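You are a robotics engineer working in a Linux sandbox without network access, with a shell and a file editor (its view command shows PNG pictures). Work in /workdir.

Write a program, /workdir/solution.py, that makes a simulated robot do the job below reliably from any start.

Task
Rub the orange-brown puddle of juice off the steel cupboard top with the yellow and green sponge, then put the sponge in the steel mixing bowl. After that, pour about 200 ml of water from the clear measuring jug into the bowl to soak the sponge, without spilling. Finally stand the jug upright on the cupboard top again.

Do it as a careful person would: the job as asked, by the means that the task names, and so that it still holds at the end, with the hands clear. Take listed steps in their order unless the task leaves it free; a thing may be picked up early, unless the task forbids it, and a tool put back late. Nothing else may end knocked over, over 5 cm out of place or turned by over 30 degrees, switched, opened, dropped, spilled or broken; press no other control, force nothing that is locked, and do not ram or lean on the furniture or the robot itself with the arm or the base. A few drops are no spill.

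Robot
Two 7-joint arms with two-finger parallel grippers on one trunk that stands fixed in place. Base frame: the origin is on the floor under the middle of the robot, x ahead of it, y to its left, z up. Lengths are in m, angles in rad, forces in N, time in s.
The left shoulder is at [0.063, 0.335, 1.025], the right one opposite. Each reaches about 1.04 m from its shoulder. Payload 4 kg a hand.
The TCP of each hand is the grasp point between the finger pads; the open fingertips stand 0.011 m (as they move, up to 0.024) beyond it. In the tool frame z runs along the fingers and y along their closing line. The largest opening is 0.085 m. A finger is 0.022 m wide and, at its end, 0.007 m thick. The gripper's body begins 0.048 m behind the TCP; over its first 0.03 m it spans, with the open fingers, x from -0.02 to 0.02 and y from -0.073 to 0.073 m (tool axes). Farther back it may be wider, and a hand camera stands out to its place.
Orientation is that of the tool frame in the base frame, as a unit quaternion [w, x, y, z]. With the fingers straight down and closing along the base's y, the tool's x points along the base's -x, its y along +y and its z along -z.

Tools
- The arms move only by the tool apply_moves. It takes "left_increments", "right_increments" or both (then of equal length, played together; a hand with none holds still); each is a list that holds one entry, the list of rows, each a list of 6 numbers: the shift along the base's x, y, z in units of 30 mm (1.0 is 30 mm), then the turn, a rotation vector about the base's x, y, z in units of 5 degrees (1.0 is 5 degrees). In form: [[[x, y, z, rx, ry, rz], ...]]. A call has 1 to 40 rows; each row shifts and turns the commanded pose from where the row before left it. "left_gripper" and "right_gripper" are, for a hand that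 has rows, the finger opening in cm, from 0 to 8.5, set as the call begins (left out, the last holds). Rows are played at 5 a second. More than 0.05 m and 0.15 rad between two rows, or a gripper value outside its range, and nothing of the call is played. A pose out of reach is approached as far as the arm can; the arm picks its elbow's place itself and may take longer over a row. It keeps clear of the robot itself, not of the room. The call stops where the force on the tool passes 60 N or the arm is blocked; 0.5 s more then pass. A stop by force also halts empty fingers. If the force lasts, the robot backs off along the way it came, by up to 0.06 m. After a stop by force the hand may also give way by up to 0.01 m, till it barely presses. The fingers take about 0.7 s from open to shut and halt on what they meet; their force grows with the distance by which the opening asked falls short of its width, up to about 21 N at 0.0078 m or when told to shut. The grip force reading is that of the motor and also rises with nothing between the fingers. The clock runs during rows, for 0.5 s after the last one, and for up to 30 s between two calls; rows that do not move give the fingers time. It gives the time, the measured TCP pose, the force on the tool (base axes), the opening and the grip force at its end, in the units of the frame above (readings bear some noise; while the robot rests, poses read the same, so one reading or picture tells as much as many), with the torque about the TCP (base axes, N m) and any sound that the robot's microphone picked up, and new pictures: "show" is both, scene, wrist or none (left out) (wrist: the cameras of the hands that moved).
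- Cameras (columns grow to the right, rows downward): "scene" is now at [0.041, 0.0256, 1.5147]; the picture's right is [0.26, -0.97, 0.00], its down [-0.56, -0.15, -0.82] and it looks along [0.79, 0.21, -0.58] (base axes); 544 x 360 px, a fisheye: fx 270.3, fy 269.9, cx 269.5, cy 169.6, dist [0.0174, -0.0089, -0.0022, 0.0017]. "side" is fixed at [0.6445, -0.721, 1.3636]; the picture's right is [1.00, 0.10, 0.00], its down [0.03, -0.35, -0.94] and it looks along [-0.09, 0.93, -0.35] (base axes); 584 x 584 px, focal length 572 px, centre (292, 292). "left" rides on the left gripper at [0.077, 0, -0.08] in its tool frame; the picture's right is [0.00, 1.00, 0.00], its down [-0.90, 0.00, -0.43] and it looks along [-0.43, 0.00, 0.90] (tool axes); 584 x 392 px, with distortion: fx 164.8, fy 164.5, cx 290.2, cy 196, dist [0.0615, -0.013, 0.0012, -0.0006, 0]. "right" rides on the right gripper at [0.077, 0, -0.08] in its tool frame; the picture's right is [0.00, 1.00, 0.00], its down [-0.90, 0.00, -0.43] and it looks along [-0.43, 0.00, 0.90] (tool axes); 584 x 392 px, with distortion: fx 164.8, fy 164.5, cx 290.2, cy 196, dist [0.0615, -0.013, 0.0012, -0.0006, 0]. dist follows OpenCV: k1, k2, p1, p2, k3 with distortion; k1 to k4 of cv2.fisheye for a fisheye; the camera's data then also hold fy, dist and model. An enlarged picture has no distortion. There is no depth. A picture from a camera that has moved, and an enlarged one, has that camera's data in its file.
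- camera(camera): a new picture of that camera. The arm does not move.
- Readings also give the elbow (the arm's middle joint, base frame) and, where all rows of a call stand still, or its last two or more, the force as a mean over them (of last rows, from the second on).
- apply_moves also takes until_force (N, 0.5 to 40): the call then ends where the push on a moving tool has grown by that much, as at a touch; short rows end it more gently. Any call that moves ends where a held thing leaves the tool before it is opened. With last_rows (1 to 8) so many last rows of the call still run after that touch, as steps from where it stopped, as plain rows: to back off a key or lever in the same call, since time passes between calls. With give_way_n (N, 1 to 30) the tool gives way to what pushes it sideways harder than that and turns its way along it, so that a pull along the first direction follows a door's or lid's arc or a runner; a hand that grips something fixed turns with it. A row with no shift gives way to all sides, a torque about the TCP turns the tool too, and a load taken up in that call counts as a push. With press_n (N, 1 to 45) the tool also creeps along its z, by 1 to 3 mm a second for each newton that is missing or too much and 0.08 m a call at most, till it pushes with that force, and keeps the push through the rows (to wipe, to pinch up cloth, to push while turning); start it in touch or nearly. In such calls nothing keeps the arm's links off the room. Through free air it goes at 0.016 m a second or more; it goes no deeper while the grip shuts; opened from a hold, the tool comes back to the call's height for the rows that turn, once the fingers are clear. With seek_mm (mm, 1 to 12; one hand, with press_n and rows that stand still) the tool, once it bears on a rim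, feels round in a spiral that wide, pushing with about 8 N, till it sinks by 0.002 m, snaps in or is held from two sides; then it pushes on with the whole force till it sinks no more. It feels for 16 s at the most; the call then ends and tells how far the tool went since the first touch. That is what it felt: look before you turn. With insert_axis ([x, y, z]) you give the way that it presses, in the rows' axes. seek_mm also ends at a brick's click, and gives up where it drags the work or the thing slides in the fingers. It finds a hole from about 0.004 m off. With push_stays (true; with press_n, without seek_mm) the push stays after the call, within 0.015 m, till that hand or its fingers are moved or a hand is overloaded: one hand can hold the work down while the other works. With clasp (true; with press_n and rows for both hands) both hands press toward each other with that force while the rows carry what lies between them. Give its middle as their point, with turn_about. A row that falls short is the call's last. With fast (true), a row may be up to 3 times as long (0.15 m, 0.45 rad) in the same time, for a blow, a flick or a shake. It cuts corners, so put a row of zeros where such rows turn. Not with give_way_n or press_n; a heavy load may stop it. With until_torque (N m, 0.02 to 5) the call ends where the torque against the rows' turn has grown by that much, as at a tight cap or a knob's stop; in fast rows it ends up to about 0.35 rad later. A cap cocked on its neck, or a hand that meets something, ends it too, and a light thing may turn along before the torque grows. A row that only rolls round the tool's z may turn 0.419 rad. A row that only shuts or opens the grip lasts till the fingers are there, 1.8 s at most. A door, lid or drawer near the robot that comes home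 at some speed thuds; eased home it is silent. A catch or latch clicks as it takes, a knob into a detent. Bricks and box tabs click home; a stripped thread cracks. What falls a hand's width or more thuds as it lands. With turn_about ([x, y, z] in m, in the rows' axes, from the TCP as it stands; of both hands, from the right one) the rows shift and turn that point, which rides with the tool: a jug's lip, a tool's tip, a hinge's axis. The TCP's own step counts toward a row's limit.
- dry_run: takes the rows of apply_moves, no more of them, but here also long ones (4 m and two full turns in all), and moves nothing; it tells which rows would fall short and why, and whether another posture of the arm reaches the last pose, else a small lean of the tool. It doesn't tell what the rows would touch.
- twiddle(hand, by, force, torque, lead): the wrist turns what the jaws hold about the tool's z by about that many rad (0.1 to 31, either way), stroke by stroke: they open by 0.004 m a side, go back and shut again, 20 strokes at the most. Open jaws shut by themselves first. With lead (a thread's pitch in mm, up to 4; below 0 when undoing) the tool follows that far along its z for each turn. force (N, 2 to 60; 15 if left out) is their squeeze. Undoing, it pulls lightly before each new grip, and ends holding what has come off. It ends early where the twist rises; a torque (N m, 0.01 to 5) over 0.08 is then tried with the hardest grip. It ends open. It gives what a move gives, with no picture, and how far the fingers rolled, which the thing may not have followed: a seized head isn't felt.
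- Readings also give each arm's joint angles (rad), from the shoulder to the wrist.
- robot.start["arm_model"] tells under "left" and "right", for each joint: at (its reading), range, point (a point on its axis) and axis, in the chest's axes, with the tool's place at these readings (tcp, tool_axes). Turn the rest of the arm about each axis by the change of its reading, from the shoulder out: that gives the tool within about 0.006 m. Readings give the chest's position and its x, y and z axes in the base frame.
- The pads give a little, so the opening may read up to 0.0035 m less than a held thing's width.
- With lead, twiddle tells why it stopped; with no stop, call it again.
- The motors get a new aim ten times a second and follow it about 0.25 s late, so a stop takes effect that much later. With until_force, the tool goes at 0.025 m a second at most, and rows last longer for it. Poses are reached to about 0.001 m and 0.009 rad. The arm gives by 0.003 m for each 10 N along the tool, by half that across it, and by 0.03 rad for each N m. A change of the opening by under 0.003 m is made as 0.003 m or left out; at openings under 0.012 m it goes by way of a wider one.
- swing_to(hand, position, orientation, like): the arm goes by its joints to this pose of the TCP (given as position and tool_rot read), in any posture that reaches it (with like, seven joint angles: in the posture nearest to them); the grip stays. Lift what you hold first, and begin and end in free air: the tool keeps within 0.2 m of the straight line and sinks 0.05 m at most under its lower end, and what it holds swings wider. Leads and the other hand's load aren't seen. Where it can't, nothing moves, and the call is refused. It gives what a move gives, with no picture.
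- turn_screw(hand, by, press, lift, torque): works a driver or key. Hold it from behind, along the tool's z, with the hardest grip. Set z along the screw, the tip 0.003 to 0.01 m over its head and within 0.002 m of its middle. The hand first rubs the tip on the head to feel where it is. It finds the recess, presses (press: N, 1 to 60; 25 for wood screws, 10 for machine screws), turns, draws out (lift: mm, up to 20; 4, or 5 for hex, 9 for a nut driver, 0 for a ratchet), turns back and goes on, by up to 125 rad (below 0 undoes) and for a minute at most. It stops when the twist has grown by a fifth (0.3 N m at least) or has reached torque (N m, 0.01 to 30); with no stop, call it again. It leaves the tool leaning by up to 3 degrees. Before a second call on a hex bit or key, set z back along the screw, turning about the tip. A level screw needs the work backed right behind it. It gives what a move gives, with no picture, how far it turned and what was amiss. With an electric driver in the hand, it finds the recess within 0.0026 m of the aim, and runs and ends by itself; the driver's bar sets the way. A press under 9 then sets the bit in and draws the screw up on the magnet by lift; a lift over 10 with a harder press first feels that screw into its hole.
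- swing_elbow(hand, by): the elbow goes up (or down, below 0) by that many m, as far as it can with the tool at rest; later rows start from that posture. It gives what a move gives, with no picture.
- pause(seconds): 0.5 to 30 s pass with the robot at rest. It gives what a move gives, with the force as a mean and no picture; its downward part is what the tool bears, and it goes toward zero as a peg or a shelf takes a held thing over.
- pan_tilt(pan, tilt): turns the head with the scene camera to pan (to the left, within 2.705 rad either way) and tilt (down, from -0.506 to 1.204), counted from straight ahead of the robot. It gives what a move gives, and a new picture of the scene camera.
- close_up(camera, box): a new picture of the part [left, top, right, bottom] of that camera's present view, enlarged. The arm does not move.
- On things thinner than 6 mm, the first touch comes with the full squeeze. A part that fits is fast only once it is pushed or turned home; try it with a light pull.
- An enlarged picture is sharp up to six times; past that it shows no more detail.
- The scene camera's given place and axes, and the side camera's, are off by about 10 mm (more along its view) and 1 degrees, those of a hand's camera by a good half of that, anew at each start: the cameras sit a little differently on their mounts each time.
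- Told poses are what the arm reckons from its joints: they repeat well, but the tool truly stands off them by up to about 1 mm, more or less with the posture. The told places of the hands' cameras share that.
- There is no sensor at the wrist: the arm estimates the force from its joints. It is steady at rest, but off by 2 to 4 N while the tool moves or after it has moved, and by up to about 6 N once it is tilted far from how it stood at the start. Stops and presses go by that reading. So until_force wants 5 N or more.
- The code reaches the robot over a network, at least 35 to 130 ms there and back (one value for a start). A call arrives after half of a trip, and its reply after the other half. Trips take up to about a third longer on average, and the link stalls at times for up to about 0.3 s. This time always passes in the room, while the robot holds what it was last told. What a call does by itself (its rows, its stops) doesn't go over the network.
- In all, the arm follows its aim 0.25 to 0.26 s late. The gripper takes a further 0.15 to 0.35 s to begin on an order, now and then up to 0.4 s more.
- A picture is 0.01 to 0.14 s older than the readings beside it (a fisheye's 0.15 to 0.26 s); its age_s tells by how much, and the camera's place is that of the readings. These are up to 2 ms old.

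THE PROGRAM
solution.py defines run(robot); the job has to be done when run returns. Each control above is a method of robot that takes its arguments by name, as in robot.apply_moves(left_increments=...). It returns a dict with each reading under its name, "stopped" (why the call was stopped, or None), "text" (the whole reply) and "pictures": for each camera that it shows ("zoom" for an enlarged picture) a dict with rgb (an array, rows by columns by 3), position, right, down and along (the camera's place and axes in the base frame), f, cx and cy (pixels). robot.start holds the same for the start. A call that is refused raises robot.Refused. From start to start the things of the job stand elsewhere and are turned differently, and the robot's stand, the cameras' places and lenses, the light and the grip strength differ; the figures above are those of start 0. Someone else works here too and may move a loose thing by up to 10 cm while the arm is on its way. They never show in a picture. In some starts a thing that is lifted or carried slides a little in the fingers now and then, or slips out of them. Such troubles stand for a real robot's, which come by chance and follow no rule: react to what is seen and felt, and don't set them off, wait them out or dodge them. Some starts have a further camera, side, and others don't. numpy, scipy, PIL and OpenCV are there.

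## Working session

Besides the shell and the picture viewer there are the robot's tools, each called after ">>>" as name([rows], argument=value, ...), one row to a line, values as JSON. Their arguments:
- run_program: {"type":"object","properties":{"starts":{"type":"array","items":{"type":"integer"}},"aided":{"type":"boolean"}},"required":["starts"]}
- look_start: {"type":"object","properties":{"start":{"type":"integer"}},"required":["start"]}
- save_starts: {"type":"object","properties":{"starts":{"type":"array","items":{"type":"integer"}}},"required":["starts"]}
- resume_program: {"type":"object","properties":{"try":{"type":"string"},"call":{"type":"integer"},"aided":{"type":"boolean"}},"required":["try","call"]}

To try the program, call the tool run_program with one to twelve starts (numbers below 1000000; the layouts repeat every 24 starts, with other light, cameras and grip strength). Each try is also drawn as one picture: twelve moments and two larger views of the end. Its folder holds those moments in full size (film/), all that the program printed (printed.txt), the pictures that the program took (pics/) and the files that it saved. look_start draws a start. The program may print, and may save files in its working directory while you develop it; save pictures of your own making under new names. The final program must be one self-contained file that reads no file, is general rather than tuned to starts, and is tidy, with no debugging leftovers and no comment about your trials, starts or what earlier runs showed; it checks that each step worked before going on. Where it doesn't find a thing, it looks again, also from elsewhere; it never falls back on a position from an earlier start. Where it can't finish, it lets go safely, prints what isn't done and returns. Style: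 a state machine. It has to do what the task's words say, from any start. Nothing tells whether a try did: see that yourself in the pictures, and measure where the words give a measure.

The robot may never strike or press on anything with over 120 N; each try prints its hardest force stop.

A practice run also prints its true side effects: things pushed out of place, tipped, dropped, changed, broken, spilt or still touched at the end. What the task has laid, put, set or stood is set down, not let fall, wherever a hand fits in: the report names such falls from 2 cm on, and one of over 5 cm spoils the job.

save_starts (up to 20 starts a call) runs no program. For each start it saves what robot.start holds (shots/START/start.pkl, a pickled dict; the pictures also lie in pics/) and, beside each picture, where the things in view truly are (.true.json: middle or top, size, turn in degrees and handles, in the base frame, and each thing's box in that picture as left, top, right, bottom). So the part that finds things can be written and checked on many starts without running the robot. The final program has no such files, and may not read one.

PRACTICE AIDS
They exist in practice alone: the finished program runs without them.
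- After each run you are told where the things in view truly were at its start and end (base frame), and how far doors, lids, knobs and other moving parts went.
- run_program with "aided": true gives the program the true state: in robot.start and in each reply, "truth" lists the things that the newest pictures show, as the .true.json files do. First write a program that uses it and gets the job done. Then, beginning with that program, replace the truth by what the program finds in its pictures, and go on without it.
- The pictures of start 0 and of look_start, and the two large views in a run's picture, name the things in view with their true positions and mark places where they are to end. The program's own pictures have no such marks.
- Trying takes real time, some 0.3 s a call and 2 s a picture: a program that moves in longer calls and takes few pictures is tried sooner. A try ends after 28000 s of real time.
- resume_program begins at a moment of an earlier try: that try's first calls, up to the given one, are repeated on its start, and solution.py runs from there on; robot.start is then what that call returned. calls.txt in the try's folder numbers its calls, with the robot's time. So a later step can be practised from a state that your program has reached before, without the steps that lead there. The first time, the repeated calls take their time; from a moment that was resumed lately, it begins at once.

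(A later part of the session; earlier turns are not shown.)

```bash
cd /workdir && cat src/b_vision.py src/b_vision2.py
```

```text
# ------------------------------------------------------------------ finding things

BOWL_RIM = circle(BOWL_R - 0.004, BOWL_H - 0.006, 72)


def climb(score, best, spread, rounds=12, count=100):
    """Evolution strategy: the values near `best` that score highest, and their score."""
    rng = np.random.default_rng(0)
    mean, cover = np.asarray(best, float), np.diag(np.square(spread))
    for _ in range(rounds):
        tries = np.vstack([best, rng.multivariate_normal(mean, cover, count, method="eigh")])
        scores = score(tries)
        elite = tries[np.argsort(-scores)[:count // 7]]
        cover = 0.3 * cover + 0.7 * (elite - mean).T @ (elite - mean) / len(elite)
        best, mean = elite[0], elite.mean(0)
    return best, float(scores.max())


def best_of(score, tries):
    scores = np.concatenate([score(tries[i:i + 1000]) for i in range(0, len(tries), 1000)])
    return tries[scores.argmax()]


def grid(*axes):
    return np.stack(np.meshgrid(*axes, indexing="ij"), -1).reshape(-1, len(axes))


def around(middle, reach, step):
    return middle + np.arange(-round(reach / step), round(reach / step) + 1) * step


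def on_top(top, points, margin=0.0):
    local = top.inverse().apply(points)
    return (np.abs(local[..., 0] - TOP_DEPTH / 2) < TOP_DEPTH / 2 + margin) \
        & (np.abs(local[..., 1]) < TOP_LENGTH / 2 + margin)


def places_on_top(top, step):
    return top.apply(grid(np.arange(0, TOP_DEPTH, step), around(0, TOP_LENGTH / 2, step), [0]))


def tints(view, top):
    """Two pictures: how much redder than green, and greener than blue, than the steel it is."""
    logs = np.log(cv2.GaussianBlur(view.rgb.astype(np.float32), (0, 0), 0.7) + 4)
    ratios = logs[..., :2] - logs[..., 1:]
    steel = (view.grey > 60) & ~view.hidden
    flat = steel & on_top(top, view.on_level(view.pixels, TOP_Z), -0.02)
    ratios -= np.median(ratios[flat if flat.sum() > 2000 else steel], axis=0)
    ratios[view.hidden | (view.grey < 25)] = 0
    return ratios[..., 0], ratios[..., 1]


def blobs(mask, least):
    """The connected parts of a mask with at least so many pixels, the largest first."""
    labels, _ = ndimage.label(mask)
    sizes = np.bincount(labels.ravel())[1:]
    return [labels == i + 1 for i in np.argsort(-sizes) if sizes[i] >= least]


class Lines:
    """How clearly an edge or a thin line runs through each place of a view, and which way."""

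    def __init__(self, view, blur, faintest=2.0):
        self.view = view
        smooth = cv2.GaussianBlur(np.log(view.grey + 10), (0, 0), min(blur, 1.0))
        gx, gy = cv2.Scharr(smooth, -1, 1, 0), cv2.Scharr(smooth, -1, 0, 1)
        power = gx * gx + gy * gy
        grain = np.median(power[~view.hidden & (view.grey > 25)])
        field = np.dstack([gy * gy - gx * gx, -2 * gx * gy]) / (power + faintest ** 2 * grain)[..., None]
        self.field = cv2.GaussianBlur(field.astype(np.float32), (0, 0), blur)

    def support(self, points, tangents):
        """For each point of a curve: 1 on a clear line along it, 0 on none or where unseen."""
        pixels = self.view.project(points)
        dx, dy = np.moveaxis(unit(self.view.project(points + 0.0005 * tangents) - pixels), -1, 0)
        field = self.view.sample(self.field, pixels)
        return (field[..., 0] * (dx * dx - dy * dy) + field[..., 1] * 2 * dx * dy) * self.view.sees(pixels)


def find_top(view):
    """The top's pose, by the step from bright steel to the dark cupboard under its front edge."""
    bright = cv2.GaussianBlur(np.log(view.grey + 10), (0, 0), 1.0)

    def step(points, toward):
        inner, outer = view.project(points + 0.02 * toward), view.project(points - 0.02 * toward)
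        seen = view.sees(inner) & view.sees(outer) & (view.sample(view.grey, outer) > 12)
        return np.clip(view.sample(bright, inner) - view.sample(bright, outer), -0.5, 0.5) * seen

    def front(tries):
        inward = heading(tries[:, :1])
        along = np.cross(UP, inward) * np.linspace(-0.7, 0.7, 60)[:, None]
        return step(inward * tries[:, 1:, None] + along + UP * (TOP_Z - TOP_APRON), inward).mean(1)

    rough = best_of(front, grid(around(0, np.pi, 2 * DEG), np.arange(0.25, 0.9, 0.015)))
    (angle, distance), contrast = climb(front, rough, [1 * DEG, 0.01], 6)
    if contrast < 0.15:
        return None
    edge = standing(heading(angle) * distance, angle)
    shifts = around(0, 0.3, 0.005)
    ends = edge.apply(grid(np.linspace(0.02, 0.3, 15), shifts + TOP_LENGTH / 2, [0]))
    return edge.shifted(edge.R[:, 1] * shifts[step(ends, -edge.R[:, 1]).reshape(15, -1).sum(0).argmax()])


def sponge_in_bowl(view, top, bowl):
    pixels = view.project(bowl + grid(around(0, 0.06, 0.002), around(0, 0.06, 0.002), [0.035]))
    covered = (view.sample(sponge_colours(view, top).astype(np.float32), pixels) > 0.5) & view.sees(pixels)
    NOTE('inbowl', view.camera, covered.sum() * 0.002 ** 2 / (SPONGE[0] * SPONGE[1]))
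    return covered.sum() * 0.002 ** 2 > 0.4 * SPONGE[0] * SPONGE[1]


def find_juice(view, top, faintest=0.11):
    """The orange-brown patches on the top, the largest first, each as places 2 mm apart."""
    red, yellow = tints(view, top)
    orange = ((red + yellow > faintest) & (yellow > 0.5 * red) & (yellow < 2.3 * red)).astype(np.float32)
    places = places_on_top(top, 0.002).reshape(len(np.arange(0, TOP_DEPTH, 0.002)), -1, 3)
    pixels = view.project(places)
    return [places[patch] for patch in blobs((view.sample(orange, pixels) > 0.5) & view.sees(pixels), 4)]


def find_puddle(view, top):
    """The largest patch of juice that is wholly in view and clear of the things along the wall, or None."""
    for patch in find_juice(view, top):
        middle = patch.mean(0)
        if len(patch) > 300 and top.inverse().apply(middle)[0] < TOP_DEPTH - 0.15 \
                and view.sees(view.project(middle + 1.25 * (patch - middle))).all():
            return patch
    return None


class Sponge:
    """Where the sponge lies: its middle, the way of its long side, its length, width and height."""

    def __init__(self, pose, size):
        self.pose, self.size = pose, size


def sponge_colours(view, top):
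    """1 where the view is green, 2 where it is yellow."""
    red, yellow = tints(view, top)
    return 1 * ((red < -0.12) & (yellow > 0.07)) + 2 * ((yellow > 0.26) & (red >= -0.12) & (red < 0.4 * yellow))


def find_sponge(view, top):
    """Fits a green and yellow block, lying on any of its sides, to the colours in the view."""
    colours = sponge_colours(view, top)
    places = view.on_level(view.pixels, TOP_Z + 0.02)
    best, found = 0.5, None
    for blob in blobs(ndimage.binary_closing((colours > 0) & on_top(top, places, 0.05), iterations=2), 40)[:5]:
        middle = np.median(places[blob], axis=0)
        near = np.flatnonzero((np.linalg.norm(places - middle, axis=-1) < 0.13) & ~view.hidden)
        near = near[np.random.default_rng(0).permutation(len(near))[:3000]]
        rays, seen = view.rays(view.pixels.reshape(-1, 2)[near]), colours.ravel()[near]
        for lying in ([0, 0, 0], [np.pi, 0, 0], [np.pi / 2, 0, 0], [0, np.pi / 2, 0]):
            size = np.abs(turn(lying)) @ SPONGE

            def agreement(tries):
                axes = turn(tries[:, 2:] * UP) @ turn(lying)
                eye = (view.pose.p - np.insert(tries[:, :2], 2, TOP_Z + size[2] / 2, 1))[:, None] @ axes
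                ways = (rays @ axes).astype(np.float32) + 1e-9
                to_middle, across = -eye.astype(np.float32) / ways, SPONGE.astype(np.float32) / 2 / np.abs(ways)
                enter, leave = (to_middle - across).max(-1), (to_middle + across).min(-1)
                drawn = (enter < leave) * np.where(eye[..., 2] + enter * ways[..., 2] > SPONGE_GREEN, 1, 2)
                both = (drawn > 0) & (seen > 0)
                return (both.sum(1) + (both & (drawn == seen)).sum(1)) / 2 / ((drawn > 0) | (seen > 0)).sum(1)

            rough = best_of(agreement, grid(middle[:1], middle[1:2], around(0, np.pi, 15 * DEG)))
            (x, y, yaw), fit = climb(agreement, rough, [0.008, 0.008, 10 * DEG], 8, 42)
            if fit > best:
                across = size[1] > size[0]
                best, found = fit, Sponge(standing([x, y], yaw + across * np.pi / 2), size[[1, 0, 2] if across else [0, 1, 2]])
            if best > 0.8:
                NOTE('sponge', view.camera, found, best)
                return found
    NOTE('sponge', view.camera, found, best)
    return found


def fit_rim(views, places):
    """Fits the ring of the bowl's rim to the views, near one of the places. Gives its place and its summed support."""
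    def rim(width, least_blur):
        pixels = [view.pixel_size(view.on_level(view.centre, TOP_Z + BOWL_H)) for view in views]
        every = [Lines(view, max(width / pixel, least_blur), 4.0) for view, pixel in zip(views, pixels)]
        return lambda tries: sum(lines.support(np.insert(tries, 2, TOP_Z, 1)[:, None] + BOWL_RIM,
                                               np.cross(UP, BOWL_RIM)).mean(1) for lines in every)

    place, support = climb(rim(0.003, 1.2), best_of(rim(0.005, 2.0), places[:, :2]), [0.004, 0.004], 6, 42)
    NOTE('bowl', '+'.join(v.camera for v in views), at_height(place, TOP_Z), support, len(places))
    return at_height(place, TOP_Z), support


def find_bowl(view, top):
    place, support = fit_rim([view], places_on_top(top, 0.006))
    return place if support > 0.4 else None


def find_bowl_again(views, thought):
    """The bowl's place, or None. Fainter signs will do where it was thought to be than elsewhere."""
    (here, for_here), (anywhere, for_anywhere) = (
        fit_rim(views, thought + grid(around(0, reach, 0.005), around(0, reach, 0.005), [0])) for reach in (0.005, 0.13))
    if for_here > max(0.75 * for_anywhere, 0.22):
        return here
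    return anywhere if for_anywhere > 0.45 else None


def find_posts(view, top):
    """The coloured things that stand along the wall, each as a place, a radius and its top's height."""
    rays = view.rays(view.pixels)
    reach = (TOP_DEPTH - 0.1 - top.inverse().apply(view.pose.p)[0]) / np.maximum(rays @ top.R[:, 0], 0.05)
    points = view.pose.p + rays * reach[..., None]
    high = (points[..., 2] > TOP_Z + 0.04) & (points[..., 2] < TOP_Z + 0.4) & on_top(top, points)
    coloured = ndimage.binary_closing(high & (np.hypot(*tints(view, top)) > 0.12), iterations=2)
    return [(points[blob].mean(0), 0.07, points[blob][:, 2].max() + 0.01) for blob in blobs(coloured, 15)]


def find_bare(view, top):
    """Places with nothing but steel to be seen for a hand's width around."""
    places = places_on_top(top, 0.03)
    pixels = view.project(places[:, None] + np.vstack([circle(r, 0, 16) for r in (0.02, 0.045, 0.07)]))
    plain = (view.sample(np.hypot(*tints(view, top)), pixels) < 0.1) & view.sees(pixels)
    return places[plain.all(1) & on_top(top, places, -0.08)]


def jug_candidates(view, top):
    """Places where the top looks faintly blue-green over a jug's width, the likeliest first."""
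    red, yellow = tints(view, top)
    glassy = np.where((red > -0.13) & (np.abs(yellow) < 0.035), np.clip(-red, -0.03, 0.04), -0.02)
    glassy = cv2.GaussianBlur(glassy.astype(np.float32), (0, 0), 1.0)
    places = places_on_top(top, 0.008)
    toward = unit((view.pose.p - places) * [1, 1, 0])[:, None]

    def tint(body):
        pixels = view.project(places[:, None] + toward * body[:, :1] + np.cross(UP, toward) * body[:, 1:2]
                              + UP * body[:, 2:])
        return view.sample(glassy, pixels) * view.sees(pixels)

    inside = tint(grid([-0.03, 0.03], [-0.035, 0, 0.035], [0.005, 0.03, 0.055]))
    outside = tint(np.vstack([grid([0], [-0.075, 0.075], [0.005, 0.035, 0.065]), grid([0.07], [-0.02, 0.02], [0])]))
    scores, found = inside.mean(1) - 0.7 * np.maximum(outside, 0).mean(1), []
    while len(found) < 3 and scores.max() > 0.005:
        found.append(places[scores.argmax()])
        scores[np.linalg.norm(places - found[-1], axis=1) < 0.1] = 0
    return found


def with_tangents(curves):
    return np.vstack(curves), np.vstack([unit(np.gradient(curve, axis=0)) for curve in curves])


def jug_body_lines(eye):
    """The foot and the two sides as they show from `eye`, all in the jug's frame."""
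    graze = np.arccos(min(np.polyval(JUG_OUTSIDE, eye[2]) / np.hypot(eye[0], eye[1]), 1))
    near = heading(bearing(eye) + 0.9 * np.linspace(-graze, graze, 24))
    heights = np.linspace(0.012, 0.11, 20)[:, None]
    return [near * 0.0513, near * 0.0518 + UP * 0.0068] \
        + [heading(bearing(eye) + side) * np.polyval(JUG_OUTSIDE, heights) + UP * heights for side in (-graze, graze)]


def jug_turning_lines(eye):
    """The rim with its spout and the handle's two outlines: what changes as the jug turns."""
    angles = np.linspace(-np.pi, np.pi, 96, endpoint=False)
    spout = np.cos(np.minimum(np.abs(angles) / SPOUT_HALF_ANGLE, 1) * np.pi / 2) ** 2.6
    rim = heading(angles) * (JUG_RIM_R + (JUG_LIP[0] - JUG_RIM_R) * spout)[:, None] + UP * JUG_H
    along = with_tangents([HANDLE_LINE])[1]
    outward = np.cross(along, eye - HANDLE_LINE)
    wide, thin = HANDLE_HALF_WIDTH * np.array([0, 1, 0]), HANDLE_HALF_THICKNESS * np.cross(along, [0, 1, 0])
    a, b = (outward @ wide)[:, None], (outward * thin).sum(1)[:, None]
    return [rim] + [HANDLE_LINE + side * (a * wide + b * thin) / np.hypot(a, b) for side in (-1, 1)]


def water_support(lines, centres, levels):
    ring = circle(1, 0, 72)
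    radii = np.polyval(JUG_INSIDE, levels)[:, None, None]
    return lines.support(centres[:, None] + ring * radii, np.cross(UP, ring))


class Jug:
    """The jug's pose, the water's height on its axis, and how well each was seen (0 to 1)."""

    def __init__(self, pose, level, fit=0.0, water_fit=0.0):
        self.pose, self.level, self.fit, self.water_fit = pose, level, fit, water_fit
        self.upright = standing(pose.p, pose.yaw)


def fit_jug(view, guess, shift, rise, tilt, any_yaw=False):
    """Fits the jug's lines to the view. The guessed pose may be off by about shift, rise, tilt."""
    pose, level, middle = guess, None, UP * JUG_H / 2
    pixel = view.pixel_size(guess.apply(middle))
    for blur in (max(shift / 2.5, 0.002), 0.0016, 0.0006):
        lines = Lines(view, max(blur / pixel, 1.0))
        if any_yaw and level is not None:
            turned = [pose * Pose([0, 0, 0], turn(UP * yaw)) for yaw in around(0, np.pi, 2 * DEG)]
            pose, any_yaw = max(turned, key=lambda p: jug_turn_support(lines, p)), False
        eye = pose.inverse().apply(view.pose.p)
        turning = [circle(JUG_RIM_R, JUG_H, 96)] if any_yaw else jug_turning_lines(eye)
        points, tangents = with_tangents(jug_body_lines(eye) + turning)
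        levels = np.arange(0.012, 0.125, 0.0005)
        level = levels[water_support(lines, pose.apply(UP * levels[:, None]), levels).sum(1).argmax()]

        def placed(tries):
            R = turn(tries[:, 3:6]) @ pose.R
            return pose.apply(middle) + tries[:, :3] - R @ middle, R

        def score(tries):
            p, R = placed(tries)
            solid = lines.support(points @ R.transpose(0, 2, 1) + p[:, None], tangents @ R.transpose(0, 2, 1))
            water = water_support(lines, p + R[:, :, 2] * tries[:, 6:], tries[:, 6])
            strain = ((p[:, 2] - guess.p[2]) / rise) ** 2 + ((R[:, :, 2] - guess.R[:, 2]) ** 2).sum(1) / tilt ** 2
            return np.hstack([solid, water]).mean(1) - 0.006 * strain

        lean = min(tilt, 10 * blur)
        spread = [2.5 * blur, 2.5 * blur, min(rise, 2 * blur), lean, lean, 0 if any_yaw else 12 * blur, 2 * blur]
        best, _ = climb(score, [0, 0, 0, 0, 0, 0, level], spread, 16, 140)
        pose, level = Pose(*(part[0] for part in placed(best[None]))), best[6]

    def seen_share(where):
        return max(view.sees(view.project(where)).mean(), 0.4)

    surface = pose.apply(UP * level)
    return Jug(pose, level, lines.support(pose.apply(points), tangents @ pose.R.T).mean() / seen_share(pose.apply(points)),
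               water_support(lines, surface[None], np.array([level])).mean() / seen_share(surface + circle(0.052, 0, 36)))


def jug_turn_support(lines, pose):
    points, tangents = with_tangents(jug_turning_lines(pose.inverse().apply(lines.view.pose.p)))
    return lines.support(pose.apply(points), tangents @ pose.R.T).sum()


def water_volume(level):
    """What the upright jug holds up to that height."""
    slope, radius = JUG_INSIDE
    return 1e6 * np.pi * ((radius + slope * level) ** 3 - (radius + slope * JUG_FLOOR) ** 3) / (3 * slope)


def hand_camera_fix(view, tool):
    """How a hand camera truly sits, by where the edges of the open fingers' pads show. None if unclear."""
    to_camera = view.told.inverse() * tool
    points, tangents = with_tangents([to_camera.apply(np.linspace(start, end, 10) * [1, side, 1] / 1000)
                                      for start, end in PAD_EDGES for side in (-1, 1)])

    def support(lines):
        def score(tries):
            back = turn(tries[:, 3:]) @ view.told.R.T
            fit = lines.support((points - tries[:, None, :3]) @ back + view.pose.p, tangents @ back).mean(1)
            return fit - 0.002 * ((tries[:, 3:] / (0.5 * DEG)) ** 2).sum(1)
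        return score

    across, along = around(0, 0.0135, 0.0015), around(0, 0.024, 0.003)
    rough = best_of(support(Lines(view, 2.0, 6.0)), grid(across, across, along, [0], [0], [0]))
    best, fit = climb(support(Lines(view, 0.7, 6.0)), rough, [0.0007, 0.0007, 0.0015, 0.004, 0.004, 0.006], 20)
    return Pose(best[:3], turn(best[3:])) if fit > 0.55 else None


def head_camera_fix(place, sights):
    """How the head's camera truly sits, by views in which one spot near `place` seemed to lie here and there."""
    def misfit(x):
        fix, spot = Pose(x[:3], turn(x[3:6])), place + [x[6], x[7], 0]
        errors = [unit((view.told * fix).inverse().apply(spot)) - unit(view.pose.inverse().apply(seen))
                  for view, seen in sights]
        return np.append(np.ravel(errors) / 0.0015, x / [0.01, 0.01, 0.02, DEG, DEG, DEG, 0.05, 0.05])

    best = least_squares(misfit, np.zeros(8), x_scale=0.01, loss="soft_l1").x
    return Pose(best[:3], turn(best[3:6]))
```

```bash
cd /workdir && cat src/c_planning.py
```

```text
# ------------------------------------------------------------------ the arms' shape and motion

JOINT_COMFORT = np.array([1.0, 0.5, 1.5, 0.6, 1.0, 0.3, 1.0])      # liked distance from the joints' ends
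ARM_KG = np.array([2.0, 2.0, 1.0])          # the arm's own mass, taken to sit at the elbow, the wrist and the tool
SHOULDER_EASY, SHOULDER_MOST = 32.0, 34.0   # in N m; with more the shoulder's motor stalls


@functools.lru_cache(maxsize=64)
def hand_spheres(opening):
    """Spheres (x, y, z, radius) that cover a hand and its wrist, in the tool frame."""
    half, tip = opening / 2, 0.024 - 0.013 * (opening / 0.085) ** 2
    spheres = [(0, 0, -0.085, 0.038), (0, 0, -0.120, 0.045), (0, 0, -0.160, 0.047),
               (0, 0, -0.210, 0.047), (0, 0, -0.260, 0.047), (0, 0, -0.310, 0.055),
               (0.088, 0, -0.092, 0.024), (-0.046, 0, -0.084, 0.021), (-0.046, 0, -0.106, 0.021)]
    for side in (-1, 1):
        spheres += [(0.062, side * 0.025, -0.160, 0.026),
                    (0, side * (0.040 + 0.3 * half), tip - 0.072, 0.014),
                    (0, side * (0.052 + 0.2 * half), -0.073, 0.013),
                    (0, side * (0.004 + 0.7 * half), -0.040, 0.017)]
        for x in (-0.006, 0.006):
            spheres += [(x, side * (half + 0.004), tip - 0.005, 0.005),
                        (x, side * (half + 0.005), tip - 0.018, 0.006),
                        (x, side * (half + 0.007), tip - 0.032, 0.007),
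                        (x, side * (half + 0.024), tip - 0.051, 0.008)]
    return np.array(spheres, float)


class Arm:
    """One arm's kinematics. The methods work on many postures (rows of Q) at once."""

    def __init__(self, start, name):
        self.name, model = name, start["arm_model"][name]
        chest = Pose(start["chest position"], np.array(start["chest axes"], float).T)
        self.low, self.high = np.array(model["range"], float).T
        self._take(chest.apply(model["point"]), unit(model["axis"]) @ chest.R.T,
                   chest * Pose(model["tcp"], np.array(model["tool_axes"], float).T))
        p, R, points, axes = self.forward(-np.array([model["at"]], float))
        self._take(points[0], axes[0], Pose(p[0], R[0]))          # now counted from all joints at 0
        self.shoulder = at_height(self.points[0], self.points[1, 2])
        self.upper, self.fore, self.hand = np.diff([*self.points[[1, 3, 5], 2], self.tool.p[2]])
        self.sign = np.sign(self.axes[:, 1] + self.axes[:, 2])

    def _take(self, points, axes, tool):
        self.points, self.axes, self.tool = points, axes, Pose(tool.p, turn(turn_of(tool.R)))
        self._cross = np.cross(np.eye(3), axes[:, None, :])
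        self._cross2 = self._cross @ self._cross

    def forward(self, Q):
        """Tool places and axes, and the joints' places and axes."""
        R, t = np.broadcast_to(np.eye(3), (len(Q), 3, 3)), np.zeros((len(Q), 3))
        points, axes = [], []
        for i, angle in enumerate(Q.T[:, :, None, None]):
            points.append(R @ self.points[i] + t)
            axes.append(R @ self.axes[i])
            R = R @ (np.eye(3) + np.sin(angle) * self._cross[i] + (1 - np.cos(angle)) * self._cross2[i])
            t = points[-1] - R @ self.points[i]
        return R @ self.tool.p + t, R @ self.tool.R, np.stack(points, 1), np.stack(axes, 1)

    def tool_at(self, q):
        p, R, _, _ = self.forward(np.array([q], float))
        return Pose(p[0], R[0])

    def follow(self, Q, p, R, rounds=3):
        """The postures nearest to Q that put the tool at p, R, and what is left of the error."""
        for i in range(rounds + 1):
            now_p, now_R, points, axes = self.forward(Q)
            error = np.hstack([p - now_p, 0.3 * turn_of(R @ now_R.transpose(0, 2, 1))])
            if i < rounds:
                Jt = np.concatenate([np.cross(axes, now_p[:, None] - points), 0.3 * axes], 2)
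                step = (Jt @ np.linalg.solve(Jt.transpose(0, 2, 1) @ Jt + 2e-4 * np.eye(6), error[..., None]))[..., 0]
                step *= np.minimum(1, 0.4 / np.maximum(np.abs(step).max(1, keepdims=True), 1e-9))
                Q = np.clip(Q + step, self.low, self.high)
        return Q, np.linalg.norm(error, axis=1)

    def elbow_up(self, p, R, flip):
        """Postures for tool poses with the elbow on top; flip picks the wrist's other solution."""
        wrist = p - self.hand * R[:, :, 2] - self.shoulder
        a, b = self.upper, self.fore
        d = np.clip(np.linalg.norm(wrist, axis=1), 0.15, a + b - 0.002)
        q4 = np.pi - np.arccos((a * a + b * b - d * d) / (2 * a * b))
        q2 = np.arccos(unit(wrist)[:, 2]) - np.arccos((a * a + d * d - b * b) / (2 * a * d))
        forearm = Rotation.from_euler("ZY", np.column_stack([bearing(wrist), q2 + q4])).as_matrix()
        M = forearm.transpose(0, 2, 1) @ R @ self.tool.R.T
        q5 = wrap(np.arctan2(M[:, 1, 2], M[:, 0, 2]) + np.pi * flip)
        q6 = np.arccos(np.clip(M[:, 2, 2], -1, 1)) * (1 - 2 * flip)
        q7 = wrap(np.arctan2(M[:, 2, 1], -M[:, 2, 0]) + np.pi * flip)
        Q = np.column_stack([bearing(wrist), q2, 0 * q2, q4, q5, q6, q7]) * self.sign
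        return np.clip(Q, self.low, self.high)

    def swivel(self, Q):
        """How far the elbow is swung out sideways: 0 on top, 1 level with the arm."""
        return np.abs(self.forward(Q)[3][:, 3, 2])

    def shoulder_torque(self, Q, load, kg):
        """What the second joint bears, with a load of that mass at those places."""
        p, _, points, axes = self.forward(Q)
        levers = np.stack([points[:, 3], points[:, 5], p, load], 1) - points[:, [1]]
        return 9.81 * np.abs((np.cross(levers, UP) * axes[:, [1]]).sum(-1) @ np.append(ARM_KG, kg))

    def spheres(self, Q, carried, count=4):
        """Centres and radii of spheres that cover the links and `carried` (tool frame)."""
        p, R, points, _ = self.forward(Q)
        share = np.linspace(0, 1, count, endpoint=False)[None, :, None]
        links = [points[:, [i]] * (1 - share) + points[:, [i + 2]] * share for i in (1, 3)]
        centres = np.concatenate([carried[:, :3] @ R.transpose(0, 2, 1) + p[:, None], *links], 1)
        return centres, np.concatenate([carried[:, 3], np.full(2 * count, 0.055)])


def distance_to_line(r, z, line):
    """Distance of points (r, z) from a polyline."""
    best = np.inf
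    for (r0, z0), (dr, dz) in zip(line[:-1], np.diff(line, axis=0)):
        share = np.clip(((r - r0) * dr + (z - z0) * dz) / (dr * dr + dz * dz), 0, 1)
        best = np.minimum(best, np.hypot(r - r0 - share * dr, z - z0 - share * dz))
    return best


def distance_to_post(points, place, radius, top):
    side = np.hypot(points[..., 0] - place[0], points[..., 1] - place[1]) - radius
    above = points[..., 2] - top
    return np.hypot(np.maximum(side, 0), np.maximum(above, 0)) + np.minimum(np.maximum(side, above), 0)


class World:
    """What is known to stand where."""

    def __init__(self):
        self.top = None         # pose: the middle of the top's front edge, x toward the wall
        self.bowl = None        # place
        self.jug = None         # pose
        self.posts = []         # other tall things: place, radius, top
        self.bare = []          # places where a thing can be put down

    def clearance(self, centres, radii, ignore=()):
        """For each set of spheres, its least distance from everything not ignored."""
        gaps = [distance_to_post(centres, (0, 0), 0.07, 1.6)]
        gaps += [distance_to_post(centres, *post) for post in self.posts]
        if "top" not in ignore:
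            gaps.append(centres[..., 2] - TOP_Z + 0.01)
        if self.top is not None:
            local = (centres - self.top.p) @ self.top.R
            gaps += [TOP_DEPTH + 0.02 - local[..., 0], TOP_LENGTH / 2 + 0.05 + local[..., 1]]     # the corner's walls
        if self.bowl is not None and "bowl" not in ignore:
            r = np.linalg.norm(centres[..., :2] - self.bowl[:2], axis=-1)
            wall = BOWL_WALL[3:] if "bowl floor" in ignore else BOWL_WALL
            gaps.append(distance_to_line(r, centres[..., 2] - TOP_Z, wall))
        if self.jug is not None and "jug" not in ignore:
            local = (centres - self.jug.p) @ self.jug.R
            body = np.polyval(JUG_OUTSIDE, np.clip(local[..., 2], 0, JUG_H)) + 0.001
            gaps += [distance_to_post(local, (0, 0), body, JUG_H), distance_to_post(local, (-0.085, 0), 0.018, JUG_H),
                     np.linalg.norm(local - (JUG_LIP - [0.015, 0, 0.012]), axis=-1) - 0.02]      # handle and spout
        return (np.minimum.reduce(gaps) - radii).min(-1)


class Leg:
    """A straight piece of a route: where it ends and what the hand is like on it."""

    def __init__(self, pose, opening, load=None, ignore=(), steps=3, kg=0.0):
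        self.pose, self.opening, self.load, self.ignore, self.steps, self.kg = pose, opening, load, ignore, steps, kg

    def spheres(self):
        hand = hand_spheres(self.opening)
        return hand if self.load is None else np.vstack([hand, self.load])


class Plan:
    """A route that an arm can follow from the posture q: where each leg ends, and how awkward it all is."""

    def __init__(self, hand, postures, poses, cost, **facts):
        self.hand, self.poses, self.cost = hand, poses, cost
        self.q, self.postures, self.end = postures[0], postures[1:], postures[-1]
        self.__dict__.update(facts)


def rate_routes(arm, world, options, q=None):
    """Plans for those options that the arm can follow, the best first.

    An option is (legs, cost, facts); all have legs of like kinds. With q, the routes begin
    at that posture, else at their first leg's pose in whichever posture suits them.
    """
    if not options:
        return []
    places = np.array([[leg.pose.p for leg in legs] for legs, _, _ in options])
    axes = np.array([[leg.pose.R for leg in legs] for legs, _, _ in options])
    wrists = np.linalg.norm(places - arm.hand * axes[..., 2] - arm.shoulder, axis=-1)
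    which = np.flatnonzero(wrists.max(1) < arm.upper + arm.fore - 0.004)
    if not len(which):
        return []
    if q is None:
        flip, which = np.repeat([0, 1], len(which)), np.tile(which, 2)
        p, R = places[which, 0], axes[which, 0]
        Q, _ = arm.follow(arm.elbow_up(p, R, flip), p, R, 6)
    else:
        Q = np.tile(q, (len(which), 1))
        p, R, _, _ = arm.forward(Q)
    postures, cost = Q[:, None], np.zeros((5, len(which)))       # the worst for joints, elbow, clearance, speed and torque
    for i, kind in enumerate(options[0][0]):
        loads = np.array([options[k][0][i].spheres() for k in which])
        shift = places[which, i] - p
        spin = turn_of(axes[which, i] @ R.transpose(0, 2, 1))
        good = np.ones(len(which), bool)
        for share in np.linspace(0, 1, kind.steps + 1)[1:]:
            now_p, now_R, before = p + share * shift, turn(share * spin) @ R, Q
            Q, error = arm.follow(Q, now_p, now_R)
            centres, radii = arm.spheres(Q, loads[0])
            centres[:, :loads.shape[1]] = loads[..., :3] @ now_R.transpose(0, 2, 1) + now_p[:, None]
            gap = world.clearance(centres, radii, kind.ignore)
            slack = np.minimum(Q - arm.low, arm.high - Q)
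            hurry = np.abs(Q - before).max(1) / (0.1 + (np.linalg.norm(spin, axis=1)
                                                        + 4 * np.linalg.norm(shift, axis=1)) / kind.steps)
            torque = 0 * gap
            if kind.kg:
                torque = arm.shoulder_torque(Q, centres[:, loads.shape[1] - len(kind.load):loads.shape[1]].mean(1), kind.kg)
            good &= (error < 0.003) & (gap > 0.004) & (slack.min(1) > 0.02) & (torque < SHOULDER_MOST)
            cost = np.maximum(cost, [(np.maximum(1 - slack / JOINT_COMFORT, 0) ** 2).sum(1) * 3, 2 * arm.swivel(Q) ** 2,
                                     np.maximum(1 - gap / 0.035, 0) ** 2 * 3, np.maximum(hurry - 1.2, 0),
                                     0.4 * np.maximum(torque - SHOULDER_EASY, 0)])
        p, R = places[which, i][good], axes[which, i][good]
        postures = np.concatenate([postures, Q[:, None]], 1)[good]
        which, Q, cost = which[good], Q[good], cost[:, good]
        if not len(which):
            return []
    plans = [Plan(arm.name, way, [leg.pose for leg in options[k][0]], c + options[k][1], **options[k][2])
             for k, way, c in zip(which, postures, cost.sum(0))]
    return sorted(plans, key=lambda plan: plan.cost)
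```

```bash
cd /workdir && cat src/c_routes.py
```

```text
# ------------------------------------------------------------------ routes for the sponge and the jug
# A `hold` is the tool's pose in the frame of the thing that it holds.

OPEN, ON_SPONGE, AT_HANDLE, AT_RIM, SHUT = 0.085, 0.025, 0.028, 0.032, 0.0
OVER_ALL = 0.165                    # a load's foot so high over the top clears the bowl and the jug
SPONGE_BULGE = 0.008                # squeezed, the sponge reaches so much farther from the hand
SPONGE_BULK = np.column_stack([grid([-0.027, 0.027], [-0.012, 0.012], [0.02]), np.full(4, 0.02)])
JUG_BULK = np.column_stack([np.vstack([circle(0.034, 0.018, 8), circle(0.038, 0.07, 8), circle(0.042, 0.126, 8),
                                       [[0.055, 0, 0.128], [-0.085, 0, 0.12], [-0.082, 0, 0.045]]]), np.full(27, 0.02)])
YAWS = np.arange(0, 360, 15) * DEG
AWKWARD, RELAY_COST = 3.0, 4.0      # costs over which it pays to turn the jug first, or to change hands
JUG_KG = 0.8                        # well filled
BRIM = JUG_LIP + 0.012 * UP         # the water runs out till its surface, drawn on, passes through this point


def load_of(bulk, hold):
    """A held thing's spheres in the tool frame."""
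    return np.column_stack([hold.inverse().apply(bulk[:, :3]), bulk[:, 3]])


def jug_leg(pose, hold, steps):
    """A leg on which the jug is carried by its handle."""
    return Leg(pose, 0.01, load_of(JUG_BULK, hold), ["jug", "top"], steps, JUG_KG)


def raised(pose, hold, height):
    """The tool's pose moved up or down till the held thing's foot is at that height over the top."""
    return pose.shifted(UP * (TOP_Z + height - (pose * hold.inverse()).p[2]))


class Planner:
    """Makes routes and rates them. Where q is given they begin at that posture, else at any."""

    def __init__(self, arms, world):
        self.arms, self.world = arms, world
        self.whim, self.dice = 0.0, np.random.default_rng(0)       # how much chance adds to the costs

    def rate(self, hand, options, q, turning=0.25):
        options = [(legs, cost + self.whim * self.dice.random(), facts) for legs, cost, facts in options]
        if q is not None:
            here = self.arms[hand].tool_at(q)
            options = [(legs, cost + turning * max(here.angle_to(leg.pose) for leg in legs[:2]), facts)
                       for legs, cost, facts in options]
        return rate_routes(self.arms[hand], self.world, options, q)

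    def outward(self, hand, point):
        return unit((point - self.arms[hand].shoulder) * [1, 1, 0])

    def hidden_share(self, hand, q, carried, points, by_bowl=False):
        """The share of the points that the arm, in the posture q, (or the bowl) hides from the head."""
        centres, radii = self.arms[hand].spheres(q[None], carried, 8)
        offsets = np.vstack([centres[0], self.world.bowl + UP * 0.06]) - HEAD
        reach = np.sqrt((offsets ** 2).sum(1) - np.append(radii + 0.01, 0.1 * by_bowl) ** 2)
        along = unit(points - HEAD) @ offsets.T
        return ((along > reach) & (along < np.linalg.norm(points - HEAD, axis=1)[:, None] + 0.05)).any(1).mean()

    def withdraw(self, hand, q, opening):
        """Legs: back along the fingers, then up and toward the shoulder."""
        here, options = self.arms[hand].tool_at(q), []
        for back, pull in itertools.product((0.07, 0.11, 0.0), (0.0, 0.06, 0.12)):
            free = here.back(back)
            high = at_height(free.p - pull * self.outward(hand, free.p), max(free.p[2], TOP_Z + 0.24))
            options.append(([Leg(free, opening, ignore=["jug", "top", "bowl floor"], steps=1),
                             Leg(Pose(high, here.R), opening, steps=5)], 10 * abs(back - 0.07) + 2 * pull, {}))
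        return self.rate(hand, options, q)

    def overlook(self, point):
        """Plans of either hand to hold its camera high over a point."""
        plans = []
        for hand in HANDS:
            options = []
            for swerve, pitch, short in itertools.product(around(0, 60, 30) * DEG, (75 * DEG, 60 * DEG), (0.06, 0.14)):
                azimuth = bearing(self.outward(hand, point)) + swerve
                pose = Pose(at_height(point - short * heading(azimuth), TOP_Z + 0.26), aim(azimuth, pitch))
                options.append(([Leg(pose, OPEN, steps=1)], 2 * short - pitch + 0.2 * abs(swerve), {}))
            plans += self.rate(hand, options, None)
        return plans

    def pick_sponge(self, hand, sponge, q=None):
        """Legs: a look from high up, just over the sponge, around it, lifted."""
        options = []
        for flip, lean, roll, skew in itertools.product((0, np.pi), around(0, 30, 10) * DEG,
                                                        around(0, 5, 5) * DEG, around(0, 12, 12) * DEG):
            pinch = UP * max(0.024, sponge.size[2] - 0.035)
            hold = Pose(pinch + UP * SPONGE_BULGE, aim(0, np.pi / 2 - lean))
            lying = standing(sponge.pose.p, sponge.pose.yaw + flip + skew)
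            grasp = lying * Pose(pinch, turn([roll, 0, 0]) @ hold.R)
            if grasp.R[:, 2] @ self.outward(hand, grasp.p) < -0.05:
                continue
            near = grasp.back(0.03 + sponge.size[2])
            legs = [Leg(near.shifted(UP * 0.15 - 0.08 * self.outward(hand, grasp.p)), OPEN, steps=2),
                    Leg(near, OPEN), Leg(grasp, OPEN, ignore=["top"], steps=1),
                    Leg(grasp.shifted(UP * 0.04), ON_SPONGE, load_of(SPONGE_BULK, hold), ["top"], 1)]
            options.append((legs, 0.8 * abs(lean) + 6 * abs(roll) + 2.5 * abs(skew), dict(hold=hold)))
        return self.rate(hand, options, q, 3.0)

    def carry(self, hand, q, hold, load, goal, height):
        """Legs that lift a load to a height and bring it over the tool's goal."""
        here = self.arms[hand].tool_at(q)
        return [Leg(raised(here, hold, height), ON_SPONGE, load, ["top", "bowl floor"], 1),
                Leg(raised(goal, hold, height), ON_SPONGE, load, ["top"], 8)]

    def wipe(self, hand, q, hold, length, juice):
        """Legs: up, over the juice, down, then the corners of what the lanes cover."""
        load, options = load_of(SPONGE_BULK, hold), []
        for yaw, height, overshoot in itertools.product(YAWS, (0.04, OVER_ALL), (0.028, 0.018, 0.008)):
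            axes = standing([0, 0], yaw)
            local = axes.inverse().apply(juice)
            middle, half = (local.max(0) + local.min(0)) / 2, np.ptp(local, axis=0) / 2
            side, end = max(half[0] + overshoot - length / 2, 0.005), half[1] + overshoot

            def at(u, v):
                return axes * Pose([middle[0] + u, middle[1] + v, 0]) * hold

            lanes = np.linspace(-side, side, int(np.ceil(2 * side / (length / 3))) + 1)
            strokes = [at(u, v) for u in lanes for v in (-end, end, -end)]
            legs = self.carry(hand, q, hold, load, strokes[0], height) \
                + [Leg(at(u * side, v * end), ON_SPONGE, load, ["top"], 2) for u, v in ((-1, -1), (-1, 1), (1, 1), (1, -1))]
            legs.append(Leg(strokes[-1].shifted(UP * 0.04), ON_SPONGE, load, ["top"], 1))
            options.append((legs, 3 * height + 120 * (0.028 - overshoot), dict(strokes=strokes)))
        return self.rate(hand, options, q)

    def uncover(self, hand, q, hold, point):
        """Legs: up, then aside so that the arm doesn't hide the place around that point from the head."""
        load, options = load_of(SPONGE_BULK, hold), []
        for inward, along, yaw in itertools.product((0.0, 0.1), (-0.3, -0.2, 0.2, 0.3), YAWS):
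            goal = standing(point + self.world.top.R @ [inward, along, 0], yaw) * hold
            options.append((self.carry(hand, q, hold, load, goal, OVER_ALL), abs(along), {}))
        plans, place = self.rate(hand, options, q), point + np.vstack([circle(r, 0, 12) for r in (0.04, 0.1, 0.14)])
        for plan in plans:
            plan.cost += 30 * self.hidden_share(hand, plan.end, np.vstack([hand_spheres(ON_SPONGE), load]), place, True)
        return plans

    def put_sponge(self, hand, q, hold, goals, height):
        """Legs: up, over the goal, down, opened, out again. A goal is the sponge's pose and its cost."""
        load, options = load_of(SPONGE_BULK, hold), []
        for goal, cost in goals:
            down = goal * hold
            legs = self.carry(hand, q, hold, load, down, height) \
                + [Leg(down, ON_SPONGE, load, ["top", "bowl floor"]), Leg(down, OPEN, None, ["top", "bowl floor"], 1),
                   Leg(at_exit(down, self.outward(hand, down.p)), OPEN, None, ["top", "bowl floor"], 4)]
            options.append((legs, cost, dict(goal=goal)))
        return self.rate(hand, options, q)

    def stow(self, hand, q, hold):
        outward, goals = self.outward(hand, self.world.bowl), []
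        for yaw, tip, shift in itertools.product(YAWS, (0, 10 * DEG, 20 * DEG), (0, 0.012)):
            place = self.world.bowl + shift * outward + UP * (0.006 + 0.035 * np.sin(tip))
            goals.append((Pose(place, turn(np.cross(outward, UP) * tip) @ turn(UP * yaw)), 2 * tip + 10 * shift))
        return self.put_sponge(hand, q, hold, goals, OVER_ALL)

    def relay(self, hand, q, hold, size):
        """Plans to lay the sponge on the top, where the other hand can bring it to the bowl if that may be."""
        places = [p for p in self.world.bare if level_distance(p, self.world.bowl) > BOWL_R + 0.1
                  and level_distance(p, self.world.jug.p) > JUG_RIM_R + 0.1]
        places.sort(key=lambda p: max(level_distance(p, arm.shoulder) for arm in self.arms.values()))
        goals = [(standing(p, yaw), 0.03 * rank) for rank, p in enumerate(places[:12]) for yaw in YAWS[::2]]
        plans = (self.put_sponge(hand, q, hold, goals, 0.04) or self.put_sponge(hand, q, hold, goals, OVER_ALL))[:8]
        for plan in plans:
            taken = self.pick_sponge(other(hand), Sponge(plan.goal, size))[:3]
            plan.cost += min([pick.cost + least_cost(self.stow(pick.hand, pick.end, pick.hold))
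                              for pick in taken] + [3 * RELAY_COST])
        return plans

    def fetch_sponge(self, hand, sponge, juice, q=None):
        """Plans to pick it up, counting the wiping (if there is juice) and the way to the bowl."""
        plans = self.pick_sponge(hand, sponge, q)[:14 if q is None else 4]
        for plan in plans:
            end = plan.end
            if juice is not None:
                wiping = best_plan(self.wipe(hand, end, plan.hold, sponge.size[0], juice))
                plan.cost += min(wiping.cost, 2 * RELAY_COST) if wiping else 2 * RELAY_COST
                end = wiping.end if wiping else end
            plan.cost += min(least_cost(self.stow(hand, end, plan.hold)), RELAY_COST)
        return plans

    def pouring(self, hold, azimuth, tilt):
        """The tool's pose with the jug tilted toward azimuth, its lip over the bowl and its foot over the rim."""
        axes = turn(UP * azimuth) @ turn([0, tilt, 0])
        height = BOWL_H + 0.028 + max(JUG_H * np.cos(tilt) - 0.021 * np.sin(tilt), 0.03)
        lip = self.world.bowl - 0.03 * heading(azimuth) + UP * height
        return Pose(lip - axes @ JUG_LIP, axes) * hold

    def pour_legs(self, hold, azimuth):
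        return [jug_leg(self.pouring(hold, azimuth, tilt * DEG), hold, steps)
                for tilt, steps in ((0, 8), (25, 2), (45, 2), (68, 2))]

    def take_handle(self, hand, jug, q=None):
        """Legs: a look from high up, before the handle, around it, drawn off the top, up, over the bowl, tilted."""
        options = []
        for side, pitch in itertools.product((-1, 1), (22 * DEG, 30 * DEG, 37 * DEG)):
            hold = Pose([-0.096, 0, 0.105], turn([0, -0.0365, 0]) @ aim(side * np.pi / 2, pitch)).back(0.008)
            grasp, lifts = jug * hold, []
            for pull in (0.0, 0.035, 0.07):
                drawn = grasp.shifted(-pull * self.outward(hand, grasp.p))
                legs = [Leg(grasp.back(0.12).shifted(UP * 0.085), AT_HANDLE, steps=2),
                        Leg(grasp.back(0.07), AT_HANDLE, ignore=["jug"]), Leg(grasp, AT_HANDLE, ignore=["jug"], steps=1),
                        jug_leg(drawn.shifted(UP * 0.03), hold, 1), jug_leg(drawn.shifted(UP * OVER_ALL), hold, 2)]
                lifts.append((legs, 8 * pull, dict(legs=legs, pull=pull)))
            for lift in self.rate(hand, lifts, q)[:1]:
                options += [(lift.legs + self.pour_legs(hold, azimuth),
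                             3 * abs(pitch - 30 * DEG) + 0.3 * abs(wrap(azimuth - jug.yaw)) + 8 * lift.pull, dict(hold=hold))
                            for azimuth in YAWS]
        return self.rate(hand, options, q, 3.0)

    def pour(self, hand, q, hold):
        """Legs: up, over the bowl (which the head should see then), tilted."""
        up = jug_leg(raised(self.arms[hand].tool_at(q), hold, OVER_ALL), hold, 1)
        plans = self.rate(hand, [([up] + self.pour_legs(hold, azimuth), 0, dict(azimuth=azimuth)) for azimuth in YAWS], q, 0.3)
        for plan in plans:
            plan.cost += 1.5 * self.hidden_share(hand, plan.postures[1], hand_spheres(0.01), self.world.bowl + BOWL_RIM)
        return plans

    def stand_jug(self, hand, q, hold, home):
        """Legs: up, over `home` or a bare place near it, down, level out from under the handle's bar, back, up."""
        def options(places, yaws):
            for place, yaw in itertools.product(places, yaws):
                goal = standing(place, home.yaw + yaw)
                down = goal * hold
                out = [down.shifted(-0.045 * unit(down.R[:, 2] * [1, 1, 0])), down.back(0.07), down.back(0.12).shifted(UP * 0.085)]
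                legs = [jug_leg(raised(here, hold, OVER_ALL), hold, 1), jug_leg(down.shifted(UP * OVER_ALL), hold, 10),
                        jug_leg(down, hold, 3)] + [Leg(pose, AT_HANDLE, ignore=["jug"], steps=1) for pose in out]
                yield legs, 6 * level_distance(place, home.p) + 0.5 * abs(yaw), dict(goal=goal)

        here = self.arms[hand].tool_at(q)
        bare = [p for p in self.world.bare if on_top(self.world.top, p, -0.13)]
        bare.sort(key=lambda p: level_distance(p, home.p))
        return self.rate(hand, options([home.p], [0]), q, 0.0) \
            or self.rate(hand, options([home.p] + bare[:200:5], around(0, 80, 20) * DEG), q, 0.0)

    def shift_jug(self, hand, jug, goals, q=None):
        """Legs: a look from high up, over the rim, around it, drawn and turned to a goal, out again."""
        options = []
        for where, side, pitch in itertools.product(np.array([60, 80, 100, 120, 140, 220, 240, 260, 280, 300]) * DEG,
                                                    (-1, 1), (30 * DEG, 38 * DEG, 50 * DEG)):
            depth = 0.040 * np.sin(pitch) - 0.021
            hold = Pose(heading(where) * 0.0585 + UP * (JUG_H - depth), aim(where + side * np.pi / 2, pitch))
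            pinch, load = jug * hold, load_of(JUG_BULK, hold)
            legs = [Leg(pinch.back(0.09).shifted(UP * 0.06), AT_RIM, steps=2),
                    Leg(pinch.back(0.02).shifted(UP * 0.04), AT_RIM, ignore=["jug"]),
                    Leg(pinch, AT_RIM, ignore=["jug"], steps=1)]
            if not self.rate(hand, [(legs, 0, {})], q):
                continue
            for goal, cost in goals:
                way = [standing(goal.p, jug.yaw + share * wrap(goal.yaw - jug.yaw)) * hold for share in np.linspace(0, 1, 9)]
                out = [Leg(way[-1].back(0.02).shifted(UP * 0.04), AT_RIM, ignore=["jug"], steps=1),
                       Leg(way[-1].back(0.09).shifted(UP * 0.06), AT_RIM, ignore=["jug"], steps=1)]
                options.append((legs + [Leg(pose, 0.005, load, ["jug", "top"], 1) for pose in way] + out,
                                cost + 2 * (50 * DEG - pitch), dict(hold=hold, goal=goal)))
        return self.rate(hand, options, q, 3.0)

    def handy_poses(self, jug):
        """Poses near the jug's, each with a cost that tells how far it is from one with a handy handle."""
        goals, present, yaws = [], self.world.jug, np.arange(-180, 180, 20) * DEG
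        for pull in (0.02, 0.07, 0.12):
            place, costs = jug.p - pull * self.world.top.R[:, 0], []
            if not on_top(self.world.top, place, -0.13):
                continue
            for yaw in yaws:
                self.world.jug = standing(place, jug.yaw + yaw)
                costs.append([least_cost(self.take_handle(hand, self.world.jug)) for hand in HANDS])
            between = np.maximum(costs, np.roll(costs, -1, 0)).min(1)       # leaves 10 degrees to spare either way
            for yaw in yaws + 10 * DEG:
                still_to_turn = np.abs(wrap(yaws + 10 * DEG - yaw))
                cost = (between + np.where(still_to_turn > 0.01, 4 + 3 * still_to_turn, 0)).min()
                if np.isfinite(cost) and abs(yaw) < 140 * DEG:
                    goals.append((standing(place, jug.yaw + yaw), cost + 0.6 * abs(yaw) + 6 * pull))
        self.world.jug = present
        return goals


def at_exit(pose, outward):
    """A pose well over this one and nearer to the shoulder."""
    return Pose(at_height(pose.p - 0.03 * outward, TOP_Z + 0.2), pose.R)


def other(hand):
    return HANDS[hand == HANDS[0]]


def least_cost(plans):
    return min((plan.cost for plan in plans), default=np.inf)


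def best_plan(plans):
    return min(plans, key=lambda plan: plan.cost, default=None)


def brim_tilt(volume):
    """The tilt at which the jug holds just so much water."""
    z = np.linspace(JUG_FLOOR, JUG_H, 140)
    radius = np.polyval(JUG_INSIDE, z)

    def held(tilt):
        u = np.clip((BRIM[0] - (BRIM[2] - z) / np.tan(tilt)) / radius, -1, 1)
        return 1e6 * np.mean(radius ** 2 * (np.arccos(u) - u * np.sqrt(1 - u * u))) * (JUG_H - JUG_FLOOR)

    return brentq(lambda tilt: held(tilt) - np.clip(volume, 20, 1100), 1 * DEG, 89 * DEG)
```

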